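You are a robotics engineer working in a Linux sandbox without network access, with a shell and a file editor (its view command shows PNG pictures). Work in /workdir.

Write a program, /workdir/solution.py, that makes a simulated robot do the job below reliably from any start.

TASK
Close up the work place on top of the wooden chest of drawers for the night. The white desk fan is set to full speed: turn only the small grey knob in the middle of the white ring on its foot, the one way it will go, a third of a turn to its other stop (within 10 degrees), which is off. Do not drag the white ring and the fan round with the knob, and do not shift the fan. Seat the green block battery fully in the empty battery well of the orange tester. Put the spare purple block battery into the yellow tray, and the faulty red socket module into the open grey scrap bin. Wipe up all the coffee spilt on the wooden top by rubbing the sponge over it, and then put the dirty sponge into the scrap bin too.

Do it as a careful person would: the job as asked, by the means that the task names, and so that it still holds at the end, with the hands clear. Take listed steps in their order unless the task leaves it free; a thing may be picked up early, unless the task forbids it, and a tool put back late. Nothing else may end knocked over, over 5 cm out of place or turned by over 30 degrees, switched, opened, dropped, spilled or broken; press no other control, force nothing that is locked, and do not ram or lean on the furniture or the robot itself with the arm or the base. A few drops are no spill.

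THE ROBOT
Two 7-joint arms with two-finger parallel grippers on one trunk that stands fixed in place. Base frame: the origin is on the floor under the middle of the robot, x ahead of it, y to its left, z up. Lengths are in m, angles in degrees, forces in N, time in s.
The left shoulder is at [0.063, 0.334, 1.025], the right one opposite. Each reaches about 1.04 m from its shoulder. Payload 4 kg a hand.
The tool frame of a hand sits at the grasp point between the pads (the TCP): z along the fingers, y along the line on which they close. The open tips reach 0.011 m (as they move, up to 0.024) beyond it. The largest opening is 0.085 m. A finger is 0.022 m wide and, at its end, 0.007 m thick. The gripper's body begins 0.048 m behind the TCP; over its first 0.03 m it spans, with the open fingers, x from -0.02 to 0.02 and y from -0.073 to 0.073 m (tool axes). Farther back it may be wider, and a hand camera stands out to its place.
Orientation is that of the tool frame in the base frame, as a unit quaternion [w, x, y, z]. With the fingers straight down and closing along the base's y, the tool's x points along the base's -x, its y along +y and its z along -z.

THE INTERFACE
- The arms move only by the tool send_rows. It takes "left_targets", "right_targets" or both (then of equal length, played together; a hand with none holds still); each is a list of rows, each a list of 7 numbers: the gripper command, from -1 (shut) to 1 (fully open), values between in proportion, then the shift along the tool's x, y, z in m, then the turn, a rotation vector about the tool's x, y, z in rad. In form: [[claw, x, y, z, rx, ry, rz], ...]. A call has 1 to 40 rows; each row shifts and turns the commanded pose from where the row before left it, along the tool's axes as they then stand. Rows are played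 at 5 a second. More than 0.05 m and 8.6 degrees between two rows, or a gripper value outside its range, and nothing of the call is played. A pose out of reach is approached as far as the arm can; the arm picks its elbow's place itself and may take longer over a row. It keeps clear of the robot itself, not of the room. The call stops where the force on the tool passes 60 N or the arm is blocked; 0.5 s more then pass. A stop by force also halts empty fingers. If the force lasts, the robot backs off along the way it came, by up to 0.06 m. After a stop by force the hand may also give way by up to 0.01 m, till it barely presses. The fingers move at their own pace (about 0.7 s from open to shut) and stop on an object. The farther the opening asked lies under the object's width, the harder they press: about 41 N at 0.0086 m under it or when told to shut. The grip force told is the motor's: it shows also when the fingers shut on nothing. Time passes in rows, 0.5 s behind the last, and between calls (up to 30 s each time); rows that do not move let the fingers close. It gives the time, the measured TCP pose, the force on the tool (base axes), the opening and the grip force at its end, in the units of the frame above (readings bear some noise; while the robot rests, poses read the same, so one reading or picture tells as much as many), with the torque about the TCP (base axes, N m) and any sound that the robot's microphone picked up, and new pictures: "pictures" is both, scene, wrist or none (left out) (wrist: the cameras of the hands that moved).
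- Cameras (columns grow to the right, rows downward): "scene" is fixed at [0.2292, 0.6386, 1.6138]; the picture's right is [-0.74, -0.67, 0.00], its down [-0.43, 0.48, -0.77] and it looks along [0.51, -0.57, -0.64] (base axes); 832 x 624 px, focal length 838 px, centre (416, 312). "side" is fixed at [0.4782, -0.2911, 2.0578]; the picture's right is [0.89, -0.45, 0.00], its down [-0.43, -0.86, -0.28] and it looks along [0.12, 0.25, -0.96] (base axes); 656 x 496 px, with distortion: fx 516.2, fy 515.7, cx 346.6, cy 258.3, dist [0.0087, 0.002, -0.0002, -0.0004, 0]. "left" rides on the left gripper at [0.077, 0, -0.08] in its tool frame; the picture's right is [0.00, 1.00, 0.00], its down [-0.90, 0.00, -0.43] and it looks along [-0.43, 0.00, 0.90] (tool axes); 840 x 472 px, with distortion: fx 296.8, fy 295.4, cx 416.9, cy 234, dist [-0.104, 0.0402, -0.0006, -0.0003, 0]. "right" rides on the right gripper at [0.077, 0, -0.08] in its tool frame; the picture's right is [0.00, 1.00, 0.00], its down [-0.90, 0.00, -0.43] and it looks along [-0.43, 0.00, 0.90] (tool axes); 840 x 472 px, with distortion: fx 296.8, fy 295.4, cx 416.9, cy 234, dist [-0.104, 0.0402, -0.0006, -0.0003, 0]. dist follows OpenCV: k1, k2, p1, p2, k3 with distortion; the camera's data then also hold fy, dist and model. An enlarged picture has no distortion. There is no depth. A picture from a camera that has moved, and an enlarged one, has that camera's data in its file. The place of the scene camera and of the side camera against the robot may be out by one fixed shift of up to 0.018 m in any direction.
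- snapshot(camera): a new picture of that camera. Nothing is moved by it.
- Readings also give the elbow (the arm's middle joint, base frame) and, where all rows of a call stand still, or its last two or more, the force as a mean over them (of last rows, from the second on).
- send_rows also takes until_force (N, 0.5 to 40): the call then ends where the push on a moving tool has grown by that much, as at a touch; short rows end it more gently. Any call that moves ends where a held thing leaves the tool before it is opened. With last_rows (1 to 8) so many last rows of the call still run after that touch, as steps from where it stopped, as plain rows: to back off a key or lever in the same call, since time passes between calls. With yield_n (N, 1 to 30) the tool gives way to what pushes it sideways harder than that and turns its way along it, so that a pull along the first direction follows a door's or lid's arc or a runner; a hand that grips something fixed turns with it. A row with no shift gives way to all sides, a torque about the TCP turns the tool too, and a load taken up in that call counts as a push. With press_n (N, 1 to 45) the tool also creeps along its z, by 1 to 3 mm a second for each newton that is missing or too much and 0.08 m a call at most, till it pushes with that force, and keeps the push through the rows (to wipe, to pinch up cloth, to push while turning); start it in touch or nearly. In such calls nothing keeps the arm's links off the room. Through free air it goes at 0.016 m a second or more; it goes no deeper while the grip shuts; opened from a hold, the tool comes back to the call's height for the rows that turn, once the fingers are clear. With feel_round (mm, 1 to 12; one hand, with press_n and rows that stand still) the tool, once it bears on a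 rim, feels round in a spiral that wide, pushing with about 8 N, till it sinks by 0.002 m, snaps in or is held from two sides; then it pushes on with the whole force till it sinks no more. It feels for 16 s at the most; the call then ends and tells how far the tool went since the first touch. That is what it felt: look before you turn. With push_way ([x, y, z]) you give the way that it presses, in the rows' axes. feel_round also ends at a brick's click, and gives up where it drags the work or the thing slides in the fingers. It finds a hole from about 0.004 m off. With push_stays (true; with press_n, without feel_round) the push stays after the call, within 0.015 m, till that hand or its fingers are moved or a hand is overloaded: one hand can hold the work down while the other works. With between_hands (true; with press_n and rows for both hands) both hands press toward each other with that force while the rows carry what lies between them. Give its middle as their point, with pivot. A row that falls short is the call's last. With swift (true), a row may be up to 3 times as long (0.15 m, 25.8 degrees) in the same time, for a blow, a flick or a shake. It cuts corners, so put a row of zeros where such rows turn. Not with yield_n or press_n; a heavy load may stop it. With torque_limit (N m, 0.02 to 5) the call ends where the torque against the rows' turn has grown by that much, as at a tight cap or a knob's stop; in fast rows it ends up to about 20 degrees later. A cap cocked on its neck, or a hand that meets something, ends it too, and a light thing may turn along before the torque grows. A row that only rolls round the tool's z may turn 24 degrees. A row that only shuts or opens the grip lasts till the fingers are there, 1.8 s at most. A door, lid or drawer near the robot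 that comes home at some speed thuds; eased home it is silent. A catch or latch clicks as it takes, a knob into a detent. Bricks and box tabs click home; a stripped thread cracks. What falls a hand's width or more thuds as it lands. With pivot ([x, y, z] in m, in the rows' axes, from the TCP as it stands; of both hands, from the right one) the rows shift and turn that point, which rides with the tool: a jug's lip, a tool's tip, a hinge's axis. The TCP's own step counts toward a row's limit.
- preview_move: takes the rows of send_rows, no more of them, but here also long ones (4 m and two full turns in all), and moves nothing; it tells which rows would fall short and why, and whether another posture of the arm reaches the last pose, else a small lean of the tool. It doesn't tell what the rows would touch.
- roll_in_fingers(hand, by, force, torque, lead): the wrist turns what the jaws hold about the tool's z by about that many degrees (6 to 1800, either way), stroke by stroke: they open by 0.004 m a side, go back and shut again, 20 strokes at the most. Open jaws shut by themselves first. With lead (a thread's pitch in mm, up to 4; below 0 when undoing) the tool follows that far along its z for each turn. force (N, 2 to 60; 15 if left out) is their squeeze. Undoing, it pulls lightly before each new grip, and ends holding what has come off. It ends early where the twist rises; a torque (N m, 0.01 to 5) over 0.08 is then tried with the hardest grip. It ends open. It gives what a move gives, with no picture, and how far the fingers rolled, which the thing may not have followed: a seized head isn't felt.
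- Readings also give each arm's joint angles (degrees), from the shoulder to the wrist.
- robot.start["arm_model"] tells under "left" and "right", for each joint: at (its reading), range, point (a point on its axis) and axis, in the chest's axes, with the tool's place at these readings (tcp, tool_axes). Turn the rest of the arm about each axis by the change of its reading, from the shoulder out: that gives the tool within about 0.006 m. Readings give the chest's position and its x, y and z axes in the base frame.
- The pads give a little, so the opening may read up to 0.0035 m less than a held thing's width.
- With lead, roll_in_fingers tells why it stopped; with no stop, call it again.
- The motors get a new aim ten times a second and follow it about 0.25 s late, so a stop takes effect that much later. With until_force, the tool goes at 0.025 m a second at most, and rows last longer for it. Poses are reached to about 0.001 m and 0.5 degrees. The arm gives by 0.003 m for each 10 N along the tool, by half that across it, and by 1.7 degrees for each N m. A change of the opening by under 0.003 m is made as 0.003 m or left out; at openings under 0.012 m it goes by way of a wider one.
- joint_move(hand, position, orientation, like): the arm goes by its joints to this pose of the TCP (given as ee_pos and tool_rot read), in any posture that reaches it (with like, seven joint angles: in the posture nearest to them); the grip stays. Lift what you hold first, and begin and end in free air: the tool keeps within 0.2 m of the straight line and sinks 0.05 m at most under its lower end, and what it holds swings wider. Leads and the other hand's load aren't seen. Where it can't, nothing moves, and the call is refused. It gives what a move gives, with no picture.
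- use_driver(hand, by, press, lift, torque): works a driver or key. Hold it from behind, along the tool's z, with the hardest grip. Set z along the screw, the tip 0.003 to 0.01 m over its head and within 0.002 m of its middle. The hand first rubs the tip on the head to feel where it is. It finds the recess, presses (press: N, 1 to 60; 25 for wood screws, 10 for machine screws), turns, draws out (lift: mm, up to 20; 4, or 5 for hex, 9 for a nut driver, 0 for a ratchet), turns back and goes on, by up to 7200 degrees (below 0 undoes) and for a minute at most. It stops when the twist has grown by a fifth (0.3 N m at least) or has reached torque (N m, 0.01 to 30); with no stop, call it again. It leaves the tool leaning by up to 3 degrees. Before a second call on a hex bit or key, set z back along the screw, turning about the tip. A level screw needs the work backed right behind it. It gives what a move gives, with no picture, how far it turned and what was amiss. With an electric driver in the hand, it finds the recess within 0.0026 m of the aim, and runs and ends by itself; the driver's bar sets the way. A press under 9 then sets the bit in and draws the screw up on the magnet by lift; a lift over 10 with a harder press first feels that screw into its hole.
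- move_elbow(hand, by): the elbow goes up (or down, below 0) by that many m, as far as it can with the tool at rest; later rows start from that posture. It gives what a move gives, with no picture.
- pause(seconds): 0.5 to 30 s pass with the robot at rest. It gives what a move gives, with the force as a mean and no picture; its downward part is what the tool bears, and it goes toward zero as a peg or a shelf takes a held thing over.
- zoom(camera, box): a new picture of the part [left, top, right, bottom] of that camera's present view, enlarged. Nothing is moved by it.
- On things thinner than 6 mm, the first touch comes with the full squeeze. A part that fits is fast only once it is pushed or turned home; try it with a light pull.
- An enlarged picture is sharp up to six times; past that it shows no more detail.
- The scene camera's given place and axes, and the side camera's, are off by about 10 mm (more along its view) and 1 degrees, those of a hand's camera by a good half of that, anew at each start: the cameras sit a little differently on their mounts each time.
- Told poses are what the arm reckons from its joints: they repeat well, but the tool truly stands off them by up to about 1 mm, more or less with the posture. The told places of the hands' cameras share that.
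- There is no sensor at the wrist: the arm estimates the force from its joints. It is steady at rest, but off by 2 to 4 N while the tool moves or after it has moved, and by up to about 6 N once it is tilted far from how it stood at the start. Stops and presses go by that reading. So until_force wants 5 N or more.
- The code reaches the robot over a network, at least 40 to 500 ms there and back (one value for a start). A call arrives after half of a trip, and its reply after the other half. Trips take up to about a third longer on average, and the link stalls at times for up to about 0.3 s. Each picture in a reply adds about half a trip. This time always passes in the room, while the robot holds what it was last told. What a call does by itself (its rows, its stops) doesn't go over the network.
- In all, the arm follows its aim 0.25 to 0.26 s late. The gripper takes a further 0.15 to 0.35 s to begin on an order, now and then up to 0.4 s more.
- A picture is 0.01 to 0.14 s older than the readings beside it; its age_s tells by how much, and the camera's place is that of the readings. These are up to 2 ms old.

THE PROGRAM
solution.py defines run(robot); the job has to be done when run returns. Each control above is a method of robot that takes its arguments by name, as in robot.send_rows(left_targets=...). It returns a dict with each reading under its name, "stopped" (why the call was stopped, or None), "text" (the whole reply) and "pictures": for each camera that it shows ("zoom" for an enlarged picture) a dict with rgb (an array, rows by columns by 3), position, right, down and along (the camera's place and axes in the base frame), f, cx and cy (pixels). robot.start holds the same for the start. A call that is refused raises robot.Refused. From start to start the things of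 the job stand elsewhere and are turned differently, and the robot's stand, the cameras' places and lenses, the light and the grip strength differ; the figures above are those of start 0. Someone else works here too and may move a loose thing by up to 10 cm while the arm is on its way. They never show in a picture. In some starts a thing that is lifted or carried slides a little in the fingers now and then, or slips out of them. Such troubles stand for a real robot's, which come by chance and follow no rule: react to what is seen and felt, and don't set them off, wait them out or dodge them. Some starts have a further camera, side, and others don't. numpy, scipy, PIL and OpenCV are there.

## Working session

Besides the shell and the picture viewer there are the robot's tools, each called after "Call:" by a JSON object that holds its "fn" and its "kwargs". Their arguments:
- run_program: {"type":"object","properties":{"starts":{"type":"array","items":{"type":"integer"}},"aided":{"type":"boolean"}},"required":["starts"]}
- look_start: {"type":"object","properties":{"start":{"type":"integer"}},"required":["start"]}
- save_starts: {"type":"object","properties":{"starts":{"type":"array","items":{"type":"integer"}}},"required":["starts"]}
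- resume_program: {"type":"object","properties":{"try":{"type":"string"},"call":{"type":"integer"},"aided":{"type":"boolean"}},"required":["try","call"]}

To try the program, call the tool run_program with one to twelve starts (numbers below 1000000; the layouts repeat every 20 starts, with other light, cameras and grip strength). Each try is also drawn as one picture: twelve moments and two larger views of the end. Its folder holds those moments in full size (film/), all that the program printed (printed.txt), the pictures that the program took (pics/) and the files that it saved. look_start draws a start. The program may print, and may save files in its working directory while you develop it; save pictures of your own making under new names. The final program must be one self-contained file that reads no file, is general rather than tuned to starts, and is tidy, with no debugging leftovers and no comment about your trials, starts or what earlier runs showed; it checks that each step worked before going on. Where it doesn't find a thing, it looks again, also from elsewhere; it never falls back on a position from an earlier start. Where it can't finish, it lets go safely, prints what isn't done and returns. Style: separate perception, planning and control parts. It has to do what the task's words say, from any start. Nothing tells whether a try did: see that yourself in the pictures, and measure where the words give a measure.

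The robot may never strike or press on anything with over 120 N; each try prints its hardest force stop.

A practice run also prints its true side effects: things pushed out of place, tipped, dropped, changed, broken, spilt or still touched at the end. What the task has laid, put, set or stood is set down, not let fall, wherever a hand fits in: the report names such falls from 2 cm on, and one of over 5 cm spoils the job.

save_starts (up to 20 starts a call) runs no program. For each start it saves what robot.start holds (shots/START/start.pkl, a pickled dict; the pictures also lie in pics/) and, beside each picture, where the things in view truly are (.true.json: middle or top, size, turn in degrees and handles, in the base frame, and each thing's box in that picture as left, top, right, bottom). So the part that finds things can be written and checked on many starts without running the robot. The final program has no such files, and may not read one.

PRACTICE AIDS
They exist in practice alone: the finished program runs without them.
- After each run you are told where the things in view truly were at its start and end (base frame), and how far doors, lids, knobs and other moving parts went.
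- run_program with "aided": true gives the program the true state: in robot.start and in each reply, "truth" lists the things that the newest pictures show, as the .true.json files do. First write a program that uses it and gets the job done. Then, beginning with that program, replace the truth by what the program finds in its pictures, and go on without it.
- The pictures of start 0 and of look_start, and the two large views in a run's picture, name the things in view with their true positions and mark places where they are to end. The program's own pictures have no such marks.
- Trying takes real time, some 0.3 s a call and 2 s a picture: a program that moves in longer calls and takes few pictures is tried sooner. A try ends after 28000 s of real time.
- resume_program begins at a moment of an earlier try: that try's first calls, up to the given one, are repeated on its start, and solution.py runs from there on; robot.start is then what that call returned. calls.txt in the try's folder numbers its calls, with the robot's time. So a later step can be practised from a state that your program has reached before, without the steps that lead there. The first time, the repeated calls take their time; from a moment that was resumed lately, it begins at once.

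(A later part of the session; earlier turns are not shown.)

```bash
cd /workdir; sed -n 180,470p solution.py
```

```text
# Perception
# ======================================================================================

TABLE_GUESS = 0.84
SEARCH_AREA = (0.46, 1.12), (-0.68, 0.68)
WOOD = np.array([190.0, 155.0, 110.0])


def pose_of(reading, side):
    w, x, y, z = reading[side + '_tool_rot']
    return frame(reading[side + '_ee_pos'], Rotation.from_quat([x, y, z, w]).as_matrix())


def camera_axes(picture):
    axes = np.column_stack([picture['right'], picture['down'], picture['along']])
    return Rotation.from_matrix(axes).as_matrix()


class Mount:
    """Where a hand camera sits in its tool frame: as told, and as calibrated."""

    def __init__(self, start, side):
        picture = start['pictures'][side]
        self.told = inverse(pose_of(start, side)) @ frame(picture['position'], camera_axes(picture))
        self.pose = self.told


class View:
    """A picture of a hand camera, with its geometry and its colours balanced on the wood."""

    def __init__(self, picture, position, mount, hidden, gains=None):
        """hidden lists convex bodies, in the tool frame, that stand in the camera's way."""
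        self.rgb, self.mount = np.ascontiguousarray(picture['rgb']), mount
        self.tool = frame(position, camera_axes(picture) @ mount.told[:3, :3].T)
        self.focal = np.array([picture['f'], picture.get('fy', picture['f'])])
        self.centre = np.array([picture['cx'], picture['cy']])
        self.dist = np.array(picture.get('dist', np.zeros(5)), float)
        self.open = self._unhidden(hidden)
        self.gains = self._balance() if gains is None else gains
        self.colour = cv2.GaussianBlur(self.rgb.astype(np.float32), (0, 0), 0.6) * self.gains
        self.hue, self.sat, self.val = cv2.split(cv2.cvtColor(self.colour / 255, cv2.COLOR_RGB2HSV))

    @property
    def camera(self):
        return self.tool @ self.mount.pose

    @property
    def eye(self):
        return self.camera[:3, 3]

    def flat(self, points):
        """Points on the camera's unit image plane."""
        local = carry(inverse(self.camera), points)
        return local[..., :2] / np.maximum(local[..., 2:], 1e-3)

    def pixels(self, points):
        flat = np.clip(self.flat(points), -30, 30)
        x, y = flat[..., 0], flat[..., 1]
        k1, k2, p1, p2, k3 = self.dist
        r2 = np.minimum(x * x + y * y, 4.0)
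        scale = 1 + r2 * (k1 + r2 * (k2 + r2 * k3))
        bent = np.stack([x * scale + 2 * p1 * x * y + p2 * (r2 + 2 * x * x),
                         y * scale + 2 * p2 * x * y + p1 * (r2 + 2 * y * y)], -1)
        return bent * self.focal + self.centre

    def unbend(self, pixels):
        """Pixels on the camera's unit image plane."""
        bent = ((np.asarray(pixels, float) - self.centre) / self.focal).reshape(-1, 1, 2)
        return cv2.undistortPointsIter(bent, np.eye(3), self.dist, None, None, (3, 20, 1e-7))[:, 0]

    def onto(self, pixels, height):
        """Where the rays through pixels meet a level plane."""
        return meet_level(self.camera, self.unbend(pixels), height)

    def sample(self, image, points):
        at = self.pixels(points).astype(np.float32)
        rows = at.reshape(-1, at.shape[-2], 2)
        values = cv2.remap(image, rows[..., 0], rows[..., 1], cv2.INTER_LINEAR)
        return values.reshape(at.shape[:-1] + image.shape[2:])

    def shows(self, points):
        return self.sample(self.open, points) == 255

    def region(self, points, margin=0.0):
        """The pixels that the hull of some points covers, widened by a margin."""
        mask = np.zeros(self.open.shape, np.uint8)
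        depths = carry(inverse(self.camera), points)[:, 2]
        if (depths > 0.02).sum() > 2:
            hull = cv2.convexHull(self.flat(points[depths > 0.02]).astype(np.float32))[:, 0]
            rim = np.linspace(hull, np.roll(hull, 1, axis=0), 5).reshape(-1, 1, 2)
            rim = (rim + margin / max(depths.mean(), 0.05) * circle(1.0, 0.0, 12)[:, :2]).reshape(-1, 2)
            outline = self.pixels(carry(self.camera, np.column_stack([rim, np.ones(len(rim))])))
            cv2.fillConvexPoly(mask, cv2.convexHull(np.clip(outline, -9000, 9000).astype(np.int32)), 1)
        return mask > 0

    def without(self, hulls, margin=0.003):
        """The same view with some convex bodies blanked out."""
        view = copy.copy(self)
        view.open = self.open.copy()
        for points in hulls:
            view.open[self.region(points, margin)] = 0
        return view

    def past(self, hidden):
        """A test of which points of the tool frame the camera shows well past some bodies."""
        clear = cv2.erode(self._unhidden(hidden), disc(12))
        return lambda points: self.sample(clear, carry(self.tool, points)) == 255

    def _unhidden(self, hidden):
        """255 where neither the picture's border nor the hand is in the way."""
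        mask = np.zeros(self.rgb.shape[:2], np.uint8)
        mask[2:-2, 2:-2] = 255
        for part in hidden:
            between = np.linspace(part[:, None], part[None, :], 6).reshape(-1, 3)
            outline = np.clip(self.pixels(carry(self.tool, between)), -5000, 5000)
            cv2.fillConvexPoly(mask, cv2.convexHull(outline.astype(np.int32)), 0)
        return mask

    def _balance(self):
        points = level_grid(TABLE_GUESS, 0.008)
        rgb = self.sample(self.rgb, points)[self.shows(points)].astype(np.float32)
        red, green, blue = rgb.T
        wood = (red > 1.03 * green) & (red < 1.55 * green) & (green > 1.1 * blue) & (green < 2 * blue)
        if wood.sum() < 30:
            return np.ones(3, np.float32)
        return (WOOD / np.median(rgb[wood], axis=0)).astype(np.float32)


def hand_outline(opening):
    """Convex parts that cover what the camera sees of its own hand, in the tool frame."""
    half, tip = opening / 2, fingertip(opening)
    pad = box_corners((-0.0125, half - 0.0015, tip - 0.04), (0.0125, half + 0.009, tip + 0.001))
    back = box_corners((-0.012, half + 0.006, tip - 0.03), (0.012, half + 0.016, tip - 0.01))
    knuckle = box_corners((-0.019, half + 0.002, tip - 0.056), (0.019, half + 0.031, tip - 0.044))
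    root = box_corners((-0.02, 0.0, -0.08), (0.021, 0.062, -0.06))
    finger = [np.vstack([pad, back]), np.vstack([back, knuckle]), np.vstack([knuckle, root])]
    return finger + [part * (1, -1, 1) for part in finger]


def meet_level(camera, flat, height):
    rays = np.column_stack([flat, np.ones(len(flat))]) @ camera[:3, :3].T
    return camera[:3, 3] + rays * (height - camera[2, 3]) / np.minimum(rays[:, 2:], -1e-3)


def level_grid(height, step, area=SEARCH_AREA):
    xs, ys = (np.arange(low, high, step) for low, high in area)
    return np.stack(np.meshgrid(xs, ys, [height], indexing='ij'), -1)[:, :, 0]


def disc(radius):
    return cv2.getStructuringElement(cv2.MORPH_ELLIPSE, (2 * radius + 1,) * 2)


# ---- Hand-eye calibration on the grain of the wood ----

GRAIN_STEP = 0.001


def grain_map(view, grid):
    """The table's fine texture as seen from above, and where the view gives it sharply."""
    grey = np.log(view.sample(cv2.cvtColor(view.colour, cv2.COLOR_RGB2GRAY), grid) + 10)
    grain = cv2.GaussianBlur(grey, (0, 0), 0.9) - cv2.GaussianBlur(grey, (0, 0), 6)
    on_table = view.sample((is_wood(view) | is_coffee(view)).astype(np.float32), grid)
    usable = view.shows(grid) & (length(grid - view.eye) < 0.56)
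    usable = cv2.erode(usable.astype(np.uint8), np.ones((31, 31)))
    return grain, usable & (cv2.blur(on_table, (29, 29)) > 0.93)


def match_grain(first, second, half=14, reach=20):
    """Pairs of map cells that show the same patch of wood."""
    (grain, usable), (other, other_usable) = first, second
    both = np.zeros_like(usable)
    inner = (slice(half + reach + 1, -half - reach - 1),) * 2
    both[inner] = (usable & other_usable)[inner]
    spots = cv2.goodFeaturesToTrack(np.clip(grain, -0.08, 0.08), 160, 0.02, 12, mask=both, blockSize=13)
    pairs = []
    for column, row in ([] if spots is None else spots[:, 0].astype(int)):
        def cut(image, size):
            return image[row - size:row + size + 1, column - size:column + size + 1]
        score = cv2.matchTemplate(cut(other, half + reach), cut(grain, half), cv2.TM_CCOEFF_NORMED)
        i, j = np.unravel_index(score.argmax(), score.shape)
        if score[i, j] < 0.65 or min(i, j) < 1 or max(i, j) >= 2 * reach:
            continue
        s = score[i - 1:i + 2, j - 1:j + 2]
        mixed = (s[2, 2] + s[0, 0] - s[0, 2] - s[2, 0]) / 4
        curve = [[s[2, 1] + s[0, 1] - 2 * s[1, 1], mixed], [mixed, s[1, 2] + s[1, 0] - 2 * s[1, 1]]]
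        peak = -np.linalg.pinv(curve) @ [(s[2, 1] - s[0, 1]) / 2, (s[1, 2] - s[1, 0]) / 2]
        if np.abs(peak).max() < 1:
            pairs.append([(row, column), (row + i - reach + peak[0], column + j - reach + peak[1])])
    return np.array(pairs).reshape(-1, 2, 2)


def calibrate(views):
    """Corrects the mounts so that all views agree on the wood; gives the table's height."""
    grid = level_grid(TABLE_GUESS, GRAIN_STEP)
    maps = [grain_map(view, grid) for view in views]
    matches = []
    for pair in itertools.combinations(range(len(views)), 2):
        cells = match_grain(maps[pair[0]], maps[pair[1]])
        if len(cells) > 5:
            points = grid[0, 0] + GRAIN_STEP * np.pad(cells, ((0, 0), (0, 0), (0, 1)))
            matches.append([(k, views[k].flat(points[:, n])) for n, k in enumerate(pair)])
    if len(matches) < 4:
        raise Trouble('the cameras could not be calibrated on the wood')
    mounts = list(dict.fromkeys(view.mount for view in views))
    spread = np.concatenate([[0.0005]] + [[0.005] * 3 + [0.015] * 3] * len(mounts)
                            + [[0.0004] * 3 + [0.001] * 3] * len(views))

    def unpack(x):
        steps = (x * spread)[1:].reshape(-1, 6)
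        steps = frame(steps[:, :3], Rotation.from_rotvec(steps[:, 3:]).as_matrix())
        return (TABLE_GUESS + x[0] * spread[0],
                {mount: mount.told @ step for mount, step in zip(mounts, steps)}, steps[len(mounts):])

    def gaps(x):
        height, poses, errors = unpack(x)
        cameras = [view.tool @ error @ poses[view.mount] for view, error in zip(views, errors)]
        return np.vstack([(meet_level(cameras[i], a, height) - meet_level(cameras[j], b, height))[:, :2]
                          * 0.6 / (cameras[i][2, 3] + cameras[j][2, 3] - 2 * height)
                          for (i, a), (j, b) in matches])

    x = np.zeros(len(spread))
    for scale in (0.008, 0.003, 0.0012, 0.0006, 0.0004):
        weights = 1 / (1 + (length(gaps(x))[:, None] / scale) ** 2) / 0.0004
        x = least_squares(lambda x: np.append(gaps(x) * weights, x), x, max_nfev=3).x
    height, poses, _ = unpack(x)
    for mount in mounts:
        mount.pose = poses[mount]
    return height


# ---- Colours ----

def hue_in(view, low, high):
    return (view.hue - low) % 360 < (high - low) % 360


def is_wood(view):
    least = np.clip(0.62 - 0.6 * view.val, 0.12, 0.32)
    return hue_in(view, 22, 55) & (view.sat > least) & (view.sat < 0.6)


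def is_coffee(view):
    return hue_in(view, 14, 38) & (view.sat > 0.6) & (view.val < 0.62)


def is_orange(view):
    return hue_in(view, 16, 32) & (view.sat > 0.6)


def is_yellow(view):
    return hue_in(view, 41, 64) & (view.sat > 0.66)


def is_red(view):
    return hue_in(view, -25, 19) & (view.sat > 0.3)


def is_green(view):
    return hue_in(view, 70, 185) & (view.sat > 0.22)


def is_foam(view):
    return hue_in(view, 39, 75) & (view.sat > 0.55) | is_green(view)


def is_sponge(view):
    """Either face of the sponge, also in the shade of the bin."""
    return (hue_in(view, 40, 75) & (view.sat > 0.5) | hue_in(view, 75, 160) & (view.sat > 0.26)) & (view.val > 0.1)


def is_blue_green(view):
    return hue_in(view, 108, 185) & (view.sat > 0.2)


def is_purple(view):
    return hue_in(view, 245, 358) & (view.sat > 0.18) & (view.sat < 0.62 + (view.hue < 330))


def is_black(view):
    return (view.sat < 0.4) & (view.val < 0.45)


def is_white(view):
    return (view.sat < 0.24) & (view.val > 0.45)


def is_grey(view):
    wall = hue_in(view, 80, 150) & (view.sat > 0.11) & (view.val > 0.33)
    grey = (view.sat < 0.3) & (view.val < 0.75) & ~wall
    return cv2.morphologyEx(grey.astype(np.uint8), cv2.MORPH_OPEN, disc(2)) > 0
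```

```bash
cd /workdir; sed -n 471,1000p solution.py
```

```text
# ---- Silhouettes and models ----

BEARINGS = direction(np.arange(48) * 7.5)[:, :2]


def slab(low, high, rounding=0.0):
    """Outline points of a box whose upright edges are rounded."""
    inset = np.array([rounding, rounding, 0.0])
    corners = box_corners(low + inset, high - inset)
    outward = heading(np.sign(corners - corners.mean(axis=0)))
    return (corners[:, None] + rounding * direction(outward[:, None] + (-45, -15, 15, 45))).reshape(-1, 3)


def line(start, end):
    """An edge of a model, as three short pieces of eight points each."""
    return np.linspace(start, end, 28)[2:-2].reshape(3, 8, 3)


def rectangle(low, high, height):
    corners = box_corners((*low, height), (*high, height))[[0, 2, 6, 4]]
    return np.vstack([line(a, b) for a, b in zip(corners, np.roll(corners, -1, axis=0))])


def ring(radius, height):
    return circle(radius, height, 128).reshape(16, 8, 3)


@dataclass(frozen=True, eq=False)
class Kind:
    """What a thing looks like. Its frame lies in the middle of its bounding box."""
    name: str
    size: tuple
    colour: object
    outline: np.ndarray
    tolerance: float = 0.003


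def apart_from(view, mask):
    """For each pixel, about how far it lies from a mask, measured on the top."""
    solid = cv2.morphologyEx(mask.astype(np.uint8), cv2.MORPH_OPEN, np.ones((3, 3)))
    return cv2.distanceTransform(1 - solid, cv2.DIST_L2, 3) * (view.eye[2] - TABLE_GUESS) / view.focal[0]


def with_label(colour):
    """A battery's colour together with its white print and its dark faces."""
    def mask(view):
        apart = apart_from(view, colour(view))
        shaded = (view.val < 0.22) | (view.val < 0.45) & ~hue_in(view, 12, 60)
        return colour(view) | (apart < 0.013) & (view.sat < 0.22) | (apart < 0.024) & shaded
    return mask


def with_panel(view):
    """The tester's orange together with its black panel."""
    return is_orange(view) | is_black(view) & (apart_from(view, is_orange(view) & (view.val > 0.55)) < 0.06)


BATTERY_SIZE = (0.048, 0.026, 0.017)
BATTERY_BODY = slab((-0.0215, -0.013, -0.0085), (0.024, 0.013, 0.0085), 0.0015)
BATTERY_EDGES = np.vstack([rectangle((-0.021, -0.0127), (0.0237, 0.0127), 0.0083),
                           line((-0.0103, -0.012, 0.0085), (-0.0103, 0.012, 0.0085))])
BATTERY_BAND = slab((-0.02, -0.009, 0.0085), (-0.014, 0.009, 0.0085), 0.002)
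GREEN = Kind('green battery', BATTERY_SIZE, with_label(is_blue_green), BATTERY_BODY)
PURPLE = Kind('purple battery', BATTERY_SIZE, with_label(is_purple), BATTERY_BODY)
MODULE = Kind('red module', (0.045, 0.022, 0.019), is_red,
              slab((-0.0225, -0.011, -0.0095), (0.0225, 0.011, 0.007), 0.003))
SPONGE = Kind('sponge', (0.09, 0.06, 0.032), is_green,
              slab((-0.0463, -0.0315, 0.009), (0.0463, 0.0315, 0.016), 0.008), 0.004)
OVERTURNED_SPONGE = replace(SPONGE, colour=is_foam, outline=slab((-0.046, -0.031, -0.016), (0.046, 0.031, 0.016), 0.008))
TRAY = Kind('tray', (0.12, 0.09, 0.016), is_yellow,
            slab((-0.06, -0.045, -0.008), (0.06, 0.045, 0.008), 0.008), 0.004)
TESTER = Kind('tester', (0.13, 0.096, 0.035), with_panel,
              slab((-0.065, -0.048, -0.0175), (0.065, 0.048, 0.0175), 0.005), 0.004)
BIN = Kind('scrap bin', (0.15, 0.235, 0.125), is_grey,
           np.vstack([slab((-0.075, -0.1175, 0.06), (0.075, 0.1175, 0.0625), 0.002),
                      slab((-0.069, -0.111, -0.06), (0.069, 0.111, 0.0), 0.004)]), 0.008)
LOOSE = (SPONGE, MODULE, PURPLE, GREEN)
TRAY_FLOOR, BIN_FLOOR, WELL_FLOOR = 0.003, 0.003, 0.02
WELL = frame((-0.031, 0.025, 0.011))
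WELL_RIM = rectangle((-0.0567, 0.0103), (-0.0053, 0.0397), 0.0175)
PANEL_RIM = rectangle((-0.0586, -0.0424), (0.0604, 0.0066), 0.0178)
KNOB_RADIUS, KNOB_HEIGHT, FIN_HEIGHT = 0.0157, 0.036, 0.0235
FOOT_RADIUS, KNOB_TO_FOOT = 0.1, 0.055
KNOB_EDGES = np.vstack([ring(0.0163, 0.0), ring(KNOB_RADIUS, 0.011),
                        rectangle((-0.0155, -0.0045), (0.0155, 0.0045), FIN_HEIGHT)])


@dataclass
class Silhouette:
    """How far a blob reaches along each bearing, where it may go on, and where it plainly does."""
    view: View
    reach: np.ndarray
    cut: np.ndarray
    overlong: np.ndarray

    def misfit(self, points):
        gap = (self.view.flat(points) @ BEARINGS.T).max(axis=0) - self.reach
        distance = length(points.mean(axis=0) - self.view.eye)
        depth = (points.mean(axis=0) - self.view.eye) @ self.view.camera[:3, 2]
        return np.where(self.cut, 0.3 * np.minimum(gap, 0), gap) * depth * depth / distance


def silhouette(view, mask, points, margin, known):
    """The blob of a colour mask where a thing is expected; known tells where the mask counts."""
    expected = view.region(points)
    shown = (known & (view.open > 0)).astype(np.uint8)
    usable = shown & view.region(points, margin)
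    blob = cv2.morphologyEx(usable & mask, cv2.MORPH_OPEN, np.ones((2, 2), np.uint8), anchor=(0, 0))
    blob = np.roll(blob, (1, 1), (0, 1))
    count, labels, stats, _ = cv2.connectedComponentsWithStats(blob)
    inside = np.bincount(labels[expected], minlength=count)
    keep = (inside > 0.4 * stats[:, cv2.CC_STAT_AREA]) & (inside > 0.02 * inside[1:].sum())
    keep[0] = False
    if inside[keep].sum() < max(25, 0.1 * expected.sum(), 0.2 * shown[expected].sum()):
        return None
    contours, _ = cv2.findContours(keep[labels].astype(np.uint8), cv2.RETR_EXTERNAL, cv2.CHAIN_APPROX_NONE)
    rim = np.vstack(contours)[:, 0]
    along = view.unbend(rim) @ BEARINGS.T
    pixel = 1 / view.focal[0]
    reach = along.max(axis=0)
    cut, hidden = (along[cv2.erode(area, np.ones((5, 5)))[rim[:, 1], rim[:, 0]] == 0].max(axis=0, initial=-np.inf)
                   > reach - 0.7 * pixel for area in (usable, shown))
    return Silhouette(view, reach + 0.35 * pixel, cut, cut & ~hidden)


def fit(outline, shapes, place):
    """The pose place(x) that fits an outline to its silhouettes best, and the misfit left."""
    def misfit(x):
        points = carry(place(x), outline)
        return np.concatenate([shape.misfit(points) for shape in shapes])

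    found = least_squares(misfit, np.zeros(3), x_scale=0.01, loss='soft_l1', f_scale=0.0008, max_nfev=25)
    whole, overlong = sum((~shape.cut).sum() for shape in shapes), sum(shape.overlong.sum() for shape in shapes)
    left = np.minimum(np.abs(found.fun), 0.012).sum() + 0.006 * overlong
    return place(found.x), left / (whole + overlong) if whole >= 16 else np.inf


def sliding(pose):
    """Poses that a thing can take by sliding and turning on a level top."""
    return lambda x: frame(pose[:3, 3] + (x[0], x[1], 0), spin(Z, 1500 * x[2]) @ pose[:3, :3])


def snap(views, pieces, place, span):
    """The pose place(x), with x within a span, that lays a model's edges on colour steps.

    Also gives how well they fit, from 0 to 1.
    """
    trials = np.array(list(itertools.product(np.linspace(-1, 1, 21), repeat=3)))
    centre, span, quality = np.zeros(3), np.array(span), 0.0
    for _ in range(2):
        points = carry(place(centre), pieces)
        middle = points.mean(axis=1)
        moves = np.array([carry(place(centre + step), pieces.mean(axis=1)) - middle for step in np.diag(span)])
        score, count = np.zeros(len(trials)), 0
        for view in views:
            normal = np.cross(points[:, -1] - points[:, 0], middle - view.eye)
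            normal /= length(normal)[:, None]
            slopes = np.einsum('kpi,pi->pk', moves, normal)
            offsets = np.linspace(-1, 1, 81) * max(np.abs(slopes).sum(axis=1).max(), 0.003)
            across = points[:, :, None] + offsets[:, None] * normal[:, None, None]
            shown = view.shows(across).all(axis=1)
            profile = np.log(view.sample(view.colour, across) + 25).mean(axis=1)
            steps = length(gaussian_filter1d(profile, 1.5, axis=1, order=1)) * minimum_filter1d(shown, 7)
            steps /= steps.max(axis=1, keepdims=True) + 0.008
            for step, slope in zip(steps[shown[:, 40]], slopes[shown[:, 40]]):
                score += np.sqrt(np.interp(trials @ slope, offsets, step))
                count += 1
        if count < len(pieces) / 3:
            return place(centre), 0.0
        centre, span = centre + trials[score.argmax()] * span, span / 5
        quality = (score.max() / count) ** 2
    return place(centre), quality


@dataclass
class Table:
    height: float
    low: np.ndarray
    high: np.ndarray

    def grid(self, above, step):
        return level_grid(self.height + above, step, list(zip(self.low - 0.01, self.high + 0.01)))

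    def holds(self, points, margin=0.0):
        return ((points[..., :2] > self.low + margin) & (points[..., :2] < self.high - margin)).all(axis=-1)

    def sections(self):
        """Points that are spread over the whole top, the middle ones first."""
        spots = [self.low + (self.high - self.low) * (x, y) for y in (0.5, 0.3, 0.7, 0.12, 0.88) for x in (0.22, 0.7)]
        return [np.append(spot, self.height) for spot in spots]

    def around(self, point, half, above=0.0):
        """A coarse grid on the top around a point."""
        centre = np.clip(point[:2], self.low + half / 2, self.high - half / 2)
        grid = level_grid(self.height + above, half / 2, np.column_stack([centre - half, centre + 1.01 * half]))
        return grid[self.holds(grid)]

    def near(self, points, distance):
        """A grid on the top within a distance of some points."""
        grid = self.grid(0.0, 0.015)
        grid = grid[self.holds(grid)]
        return grid[length(grid[:, None] - points[::4]).min(axis=1) < distance]

    def seen_in(self, view):
        """The pixels that have the table's top behind them."""
        top = box_corners((*self.low, 0), (*self.high, 0))[[0, 2, 6, 4]] + self.height * Z
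        rim = np.concatenate([np.linspace(a, b, 60) for a, b in zip(top, np.roll(top, -1, axis=0))])
        flat = view.flat(rim)
        ahead = np.column_stack([flat / np.maximum(1, length(flat) / 3)[:, None], np.ones(len(rim))])
        mask = np.zeros(view.open.shape, np.uint8)
        return cv2.fillPoly(mask, [view.pixels(carry(view.camera, ahead)).astype(np.int32)], 1) > 0


def votes(views, masks, grid):
    """For each grid point, the share of the views on it in which it has a colour."""
    seen = [view.shows(grid) for view in views]
    hits = sum(shown * view.sample(mask.astype(np.float32), grid) for view, mask, shown in zip(views, masks, seen))
    return (hits / np.maximum(sum(seen), 1)).astype(np.float32)


def peaks(score, grid, least, apart, count=3):
    score, found = score.copy(), []
    while len(found) < count and score.max() > least:
        found.append(grid[np.unravel_index(score.argmax(), score.shape)])
        score[length(grid - found[-1]) < apart] = 0
    return found


def find_table(views, height):
    grid = level_grid(height, 0.003)
    wood = votes(views, [is_wood(view) | is_coffee(view) for view in views], grid) > 0.78
    wood = cv2.morphologyEx(wood.astype(np.uint8), cv2.MORPH_OPEN, disc(2))
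    _, labels, stats, _ = cv2.connectedComponentsWithStats(wood)
    if len(stats) < 2:
        raise Trouble('the wooden top was not found')
    top = labels == 1 + stats[1:, cv2.CC_STAT_AREA].argmax()
    front = np.argmax(top.sum(1) > 0.7 * top.sum(1).max())
    rows, columns = (np.flatnonzero(line > 0.1 * line.max()) for line in (top.sum(1), top.sum(0)))
    return Table(height, grid[front, columns[0], :2], grid[rows[-1], columns[-1], :2])


def refine(kind, sights, poses, margins=(0.01, 0.008, 0.005)):
    """Fits a thing from the best of some guesses to (view, mask, known) triples.

    Gives its pose and the misfit.
    """
    hull = np.vstack([carry(pose, kind.outline) for pose in poses])
    best = poses[0], np.inf
    for margin in margins:
        shapes = [silhouette(view, mask, hull, margin, known) for view, mask, known in sights]
        shapes = [shape for shape in shapes if shape]
        if not shapes:
            return best[0], np.inf
        best = min((fit(kind.outline, shapes, sliding(pose)) for pose in poses), key=lambda result: result[1])
        poses, hull = [best[0]], carry(best[0], kind.outline)
    return best


def resting(kind, spot, level, rotation):
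    """The pose of a thing that lies on a level with its coloured part over a spot."""
    rise = np.abs(rotation[2]) @ kind.size / 2
    middle = rotation @ kind.outline.mean(axis=0)
    return frame((spot[0] - middle[0], spot[1] - middle[1], level + rise), rotation)


def closest(views, point, count):
    """The views that show a point largest."""
    showing = [view for view in views if view.shows(point[None])[0]]
    return sorted(showing, key=lambda view: length(view.eye - point) / view.focal[0])[:count]


def marked_end(pose, views, mask, patch):
    """Turns a pose half round if a mark lies at its other end."""
    def share(candidate):
        points = carry(candidate, patch)[:, None]
        return votes(views, [mask(view) for view in views], points).mean()
    return max(pose, turned(pose, 180.0), key=share)


def sharpen(kind, pose, views):
    """Sets a thing on its edges where that matters."""
    views = closest(views, pose[:3, 3], 3) or views
    if kind is TESTER:
        return snap(views, np.vstack([WELL_RIM, PANEL_RIM]), sliding(pose), (0.003, 0.003, 0.002))[0]
    if kind.size is BATTERY_SIZE and pose[2, 2] > 0.9:
        return snap(views, BATTERY_EDGES, sliding(pose), (0.003, 0.003, 0.004))[0]
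    return pose


def labelled_side(pose, views):
    """Turns a battery that stands on its long edge half round if its label is on its other side."""
    def evidence(candidate):
        band = carry(candidate, BATTERY_BAND)
        facing = [view for view in views if view.shows(band).all()
                  and (view.eye - band[0]) @ candidate[:3, 2] > 0.3 * length(view.eye - band[0])]
        white = [(view.sat < 0.25) & (view.val > 0.25) for view in facing]
        return votes(facing, white, band[:, None]).mean() if facing else 0.3
    return max([pose] + [pose @ frame(rotation=spin(axis, 180.0)) for axis in (X, Y, Z)], key=evidence)


def tell_ends(kind, pose, views):
    """Turns a thing half round if its two ends have been mixed up."""
    near = closest(views, pose[:3, 3], 3) or views
    if kind is TESTER:
        return marked_end(pose, near, is_black, box_corners((-0.05, -0.035, 0.0175), (0.05, -0.03, 0.0175)))
    if kind.size is BATTERY_SIZE and pose[2, 2] > 0.9:
        body = pose @ frame((0.00125, 0, 0))
        return marked_end(body, near, lambda view: view.val * (1 - view.sat), BATTERY_BAND) @ frame((-0.00125, 0, 0))
    return labelled_side(pose, near) if kind is GREEN and abs(pose[2, 1]) > 0.9 else pose


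def levels_under(spot, table, others):
    """The heights at which a small thing may rest at a spot."""
    floors = {TRAY: [TRAY_FLOOR], BIN: [BIN_FLOOR], TESTER: [WELL_FLOOR, TESTER.size[2]]}
    levels = [level for kind in floors if kind in others and within(others[kind], kind.size, spot[None], 0.01)[0]
              for level in floors[kind]]
    return table.height + np.array([0.0] + levels)


def in_front(view, spot, others):
    """The hulls of those things that may hide a spot from a view."""
    hulls = [hull_of(pose, kind.size) for kind, pose in others.items() if not within(pose, kind.size, spot[None])[0]]
    away = (spot - view.eye)[:2]
    return [hull for hull in hulls if ((hull - spot)[:, :2] @ away).min() < 0]


def sights_of(kind, views, table, others):
    """Each view with its mask of a thing's colour and the part in which that mask counts."""
    alike = {GREEN: SPONGE, OVERTURNED_SPONGE: TRAY}.get(kind)
    if alike in others:
        views = [view.without([hull_of(others[alike], alike.size)]) for view in views]
    known = [table.seen_in(view) | (kind is BIN) for view in views]
    return [(view, kind.colour(view) & where, where) for view, where in zip(views, known)]


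def unblocked(sights, spot, others):
    return [(view.without(in_front(view, spot, others)), mask, known) for view, mask, known in sights]


def hollowness(kind, pose, sights):
    """The share of a thing's outline in which the views do not show its colour."""
    shown = [mask[view.region(carry(pose, kind.outline)) & (view.open > 0) & known] for view, mask, known in sights]
    return 1 - np.concatenate(shown + [[False]]).mean()


def locate(kind, views, table, others, tumbled=False):
    """Finds a thing on the top; others holds the poses of the other things."""
    sights = sights_of(kind, views, table, others)
    grid = table.grid(kind.size[2] / 2 + kind.outline[:, 2].mean(), 0.003)
    span = np.sqrt(kind.size[0] * kind.size[1])
    score = votes([sight[0] for sight in sights], [sight[1] for sight in sights], grid)
    spots = peaks(cv2.GaussianBlur(score, (0, 0), span / 4 / 0.003), grid, 0.25, span)
    faces = [spin(X, 180.0 * (kind is OVERTURNED_SPONGE))]
    if tumbled and kind is not SPONGE:
        faces += [spin(X, 90.0), spin(Y, 90.0)]
    results = []
    for spot in spots:
        clear = unblocked(sights, spot, others)
        for face, level in itertools.product(faces, levels_under(spot, table, others if kind in LOOSE else {})):
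            guesses = [resting(kind, spot, level, spin(Z, yaw) @ face) for yaw in (0, 45, 90, 135)]
            pose, misfit = refine(kind, clear, guesses)
            hollow = max(hollowness(kind, pose, clear) - (0.0 if kind is BIN else 0.35), 0.0)
            results.append((pose, misfit + 0.01 * hollow + 0.0004 * (face is not faces[0])))
    pose, misfit = min(results, key=lambda result: result[1], default=(None, np.inf))
    if misfit < kind.tolerance:
        return sharpen(kind, tell_ends(kind, pose, views), views)
    return locate(OVERTURNED_SPONGE, views, table, others, True) if tumbled and kind is SPONGE else None


def relocate(kind, views, table, others, pose):
    """The pose of a thing that still lies about as expected, or else None."""
    kind = OVERTURNED_SPONGE if kind is SPONGE and pose[2, 2] < 0.9 else kind
    sights = unblocked(sights_of(kind, views, table, others), pose[:3, 3], others)
    found, misfit = refine(kind, sights, [pose], (0.008, 0.005))
    if misfit > kind.tolerance or differ(found, pose, 0.012, 15.0):
        return None
    return pose if kind is BIN else sharpen(kind, tell_ends(kind, found, views) if kind is GREEN else found, views)


def lies_in_bin(kind, view, pose):
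    """Whether a view shows a thing's colour low down in the bin."""
    half = np.array(BIN.size) / 2
    opening, bottom = (view.region(carry(pose, box_corners((*-half[:2], low), (*half[:2], high))))
                       for low, high in ((half[2], half[2]), (-half[2], 0.0)))
    coloured = is_red(view) & (view.sat > 0.4) & (view.val > 0.1) if kind is MODULE else is_sponge(view)
    pixels = cv2.erode((opening & bottom & coloured & (view.open > 0)).astype(np.uint8), np.ones((3, 3))).sum()
    area = pixels * (length(pose[:3, 3] - half[2] * Z - view.eye) / view.focal[0]) ** 2
    return area > 0.25 * kind.size[1] * kind.size[2]


def sponge_rides_along(before, after, resting):
    """Whether the sponge has come up with the hand: it looks too large, or keeps its place in two views."""
    by_fingers = before.region(carry(before.tool, box_corners((-0.06, -0.045, 0.015), (0.06, 0.045, 0.05))))
    area = (is_sponge(after) & by_fingers & (after.open > 0)).sum() * (length(resting - after.eye) / after.focal[0]) ** 2
    points = resting + level_grid(0.0, 0.002, ((-0.16, 0.16), (-0.16, 0.16)))
    shown = before.shows(points) & after.shows(points) & (before.sample(by_fingers.astype(np.uint8), points) > 0)
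    first, second = (gaussian_filter(np.log((view.colour[..., 1] + 10) / (view.colour[..., 2] + 10)), 2.0)
                     for view in (before, after))
    riding, staying = (np.square(before.sample(first, points) - view.sample(second, points))[shown].sum()
                       for view in (before, after))
    return area > 2.2 * SPONGE.size[0] * SPONGE.size[1] or staying > 2 * riding + 1e-4 * shown.sum()


def slid(held, moves):
    """A held thing's pose after it has slid along x and z and turned between the pads."""
    pad = frame(0.012 * Z)
    return pad @ frame(moves * (1, 0, 1), spin(Y, 1500 * moves[..., 1])) @ inverse(pad) @ held


def find_held(kind, before, held, view):
    """A thing's pose in the tool frame, by matching its face against a view from when it was taken."""
    inside = [(0.004 - side / 2, side / 2 - 0.002) for side in kind.size[:2]]
    face = level_grid(np.sign((before.tool @ held)[2, 2]) * kind.size[2] / 2, 0.0006, inside)

    def patterns(source, moves):
        points = carry(source.tool @ slid(held, moves), face.reshape(-1, 3))
        grey = np.log(source.sample(source.colour, points).mean(axis=-1) + 10).reshape(-1, *face.shape[:2])
        fine = (grey - gaussian_filter(grey, (0, 4, 4))).reshape(len(moves), -1)
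        return fine / (length(fine)[:, None] + 1e-9)

    best, steps = np.zeros(3), np.array(list(itertools.product(range(-4, 5), repeat=3)))
    reference = patterns(before, best[None])[0]
    unmoved = patterns(view, best[None])[0] @ reference
    for scale in (0.0025, 0.0012, 0.0005, 0.0002):
        moves = best + scale * steps
        alike = patterns(view, moves) @ reference - 5 * length(moves)
        best = moves[alike.argmax()]
    return slid(held, best) if alike.max() > max(unmoved + 0.05, 0.4) else held


# ---- The fan, the coffee and what else is in the way ----

def fit_knob(views, place):
    """The middle of the knob's base, from a guess of it."""
    views = closest(views, place, 2)
    pose, quality = max((snap(views, KNOB_EDGES, sliding(upright(*place, yaw)), (0.005, 0.005, 0.008))
                         for yaw in range(0, 180, 20)), key=lambda result: result[1])
    return pose[:3, 3] if quality > 0.2 else None


def fin_heading(view, knob):
    """The heading of the knob's fin: the one along which its picture is most streaky."""
    patch = level_grid(FIN_HEIGHT - 0.002, 0.0003, ((-0.013, 0.013), (-0.01, 0.01)))

    def streaks(yaw):
        grey = np.log(view.sample(view.colour, carry(upright(*knob, yaw), patch)).mean(axis=-1) + 10)
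        return (np.diff(grey.mean(axis=0)) ** 2).sum()

    return max(np.arange(0.0, 180.0, 0.5), key=streaks)


def find_fan(views, table):
    """The fan's frame: under its knob, with x from the knob to the middle of the foot."""
    grid = table.grid(KNOB_HEIGHT + 0.01, 0.003)
    dull = [view.sat < 0.24 for view in views]
    share = votes(views, dull, grid)
    light = votes(views, [view.val * mask for view, mask in zip(views, dull)], grid)
    around = cv2.erode(cv2.blur(light, (3, 3)), disc(11) & ~np.pad(disc(10), 1))
    score = (around - cv2.blur(light, (5, 5))) * (cv2.erode(share, disc(9)) > 0.7)
    for spot in peaks(score, grid, 0.04, 0.05):
        knob = fit_knob(views, np.append(spot[:2], table.height + KNOB_HEIGHT))
        if knob is None:
            continue
        under = np.append(knob[:2], table.height)
        ways = np.arange(0.0, 360.0, 1.0)
        rims = under + KNOB_TO_FOOT * direction(ways)[:, None] + 0.008 * Z
        white = [is_white(view) for view in views]
        inside, outside = (votes(views, white, rims + circle(FOOT_RADIUS + margin, 0.0, 60)).mean(axis=1)
                           for margin in (-0.005, 0.005))
        return frame(under, spin(Z, ways[gaussian_filter1d(inside - outside, 3, mode='wrap').argmax()]))
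    return None


def fan_hulls(fan):
    """The fan's foot and its head, as convex bodies."""
    foot = [circle(FOOT_RADIUS, 0.0) + KNOB_TO_FOOT * X, circle(0.04, 0.06), circle(0.03, 0.15) + 0.09 * X]
    head = [circle(radius, depth) @ spin(Y, -90.0) + 0.265 * Z for radius, depth in ((0.14, -0.01), (0.14, 0.08), (0.07, 0.2))]
    return [carry(fan, np.vstack(part)) for part in (foot, head)]


def cover(cells, height):
    """The smallest upright box around some points on the table: its frame and its size."""
    (x, y), (long, wide), yaw = cv2.minAreaRect(cells[:, :2].astype(np.float32))
    return upright(x, y, cells[0, 2] + height / 2, yaw), (long + 0.004, wide + 0.004, height)


def blobs(mask, grid, least_area):
    count, labels = cv2.connectedComponents(mask.astype(np.uint8))
    cell = length(grid[1, 0] - grid[0, 0]) ** 2
    return [cells for cells in (grid[labels == k] for k in range(1, count)) if len(cells) * cell > least_area]


def find_clutter(views, table, hulls):
    """Boxes over the large flat things on the top that the job leaves alone."""
    grid = table.grid(0.0, 0.003)
    views = [view.without(hulls, 0.008) for view in views]
    covered = votes(views, [~(is_wood(view) | is_coffee(view)) for view in views], grid) > 0.85
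    covered = cv2.morphologyEx((covered & table.holds(grid, 0.012)).astype(np.uint8), cv2.MORPH_OPEN, disc(2))
    return [cover(cells, 0.022) for cells in blobs(covered, grid, 0.006)]


def find_tray_contents(views, tray):
    """Boxes over what already lies in the tray."""
    grid = carry(tray, level_grid(-0.004, 0.001, ((-0.05, 0.05), (-0.036, 0.036))))
    views = closest(views, tray[:3, 3], 3)
    other = votes(views, [(view.sat < 0.62) for view in views], grid) > 0.6
    other = cv2.morphologyEx(other.astype(np.uint8), cv2.MORPH_CLOSE, disc(3))
    return [cover(cells - 0.002 * Z, 0.006) for cells in blobs(other, grid, 2e-5)]


def find_coffee(views, table, hulls):
    """The patches of the top that are wet with coffee, each as its points."""
    grid = table.grid(0.0, 0.002)
    wet, seen = 0, 0
    for view in views:
        weight = view.without(hulls).shows(grid) / length(grid - view.eye) ** 4
        wet, seen = wet + weight * view.sample(is_coffee(view).astype(np.float32), grid), seen + weight
    return blobs((wet > 0.5 * seen) & table.holds(grid, 0.004), grid, 1.5e-5)


def spill(patches):
    """The wet points of the large patches and of the drops near them."""
    large = [patch for patch in patches if len(patch) > 100]
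    return np.vstack([np.zeros((0, 3))] + [patch for patch in patches if any(
        length(other - patch.mean(axis=0)).min() < 0.08 for other in large)])


# ======================================================================================
```

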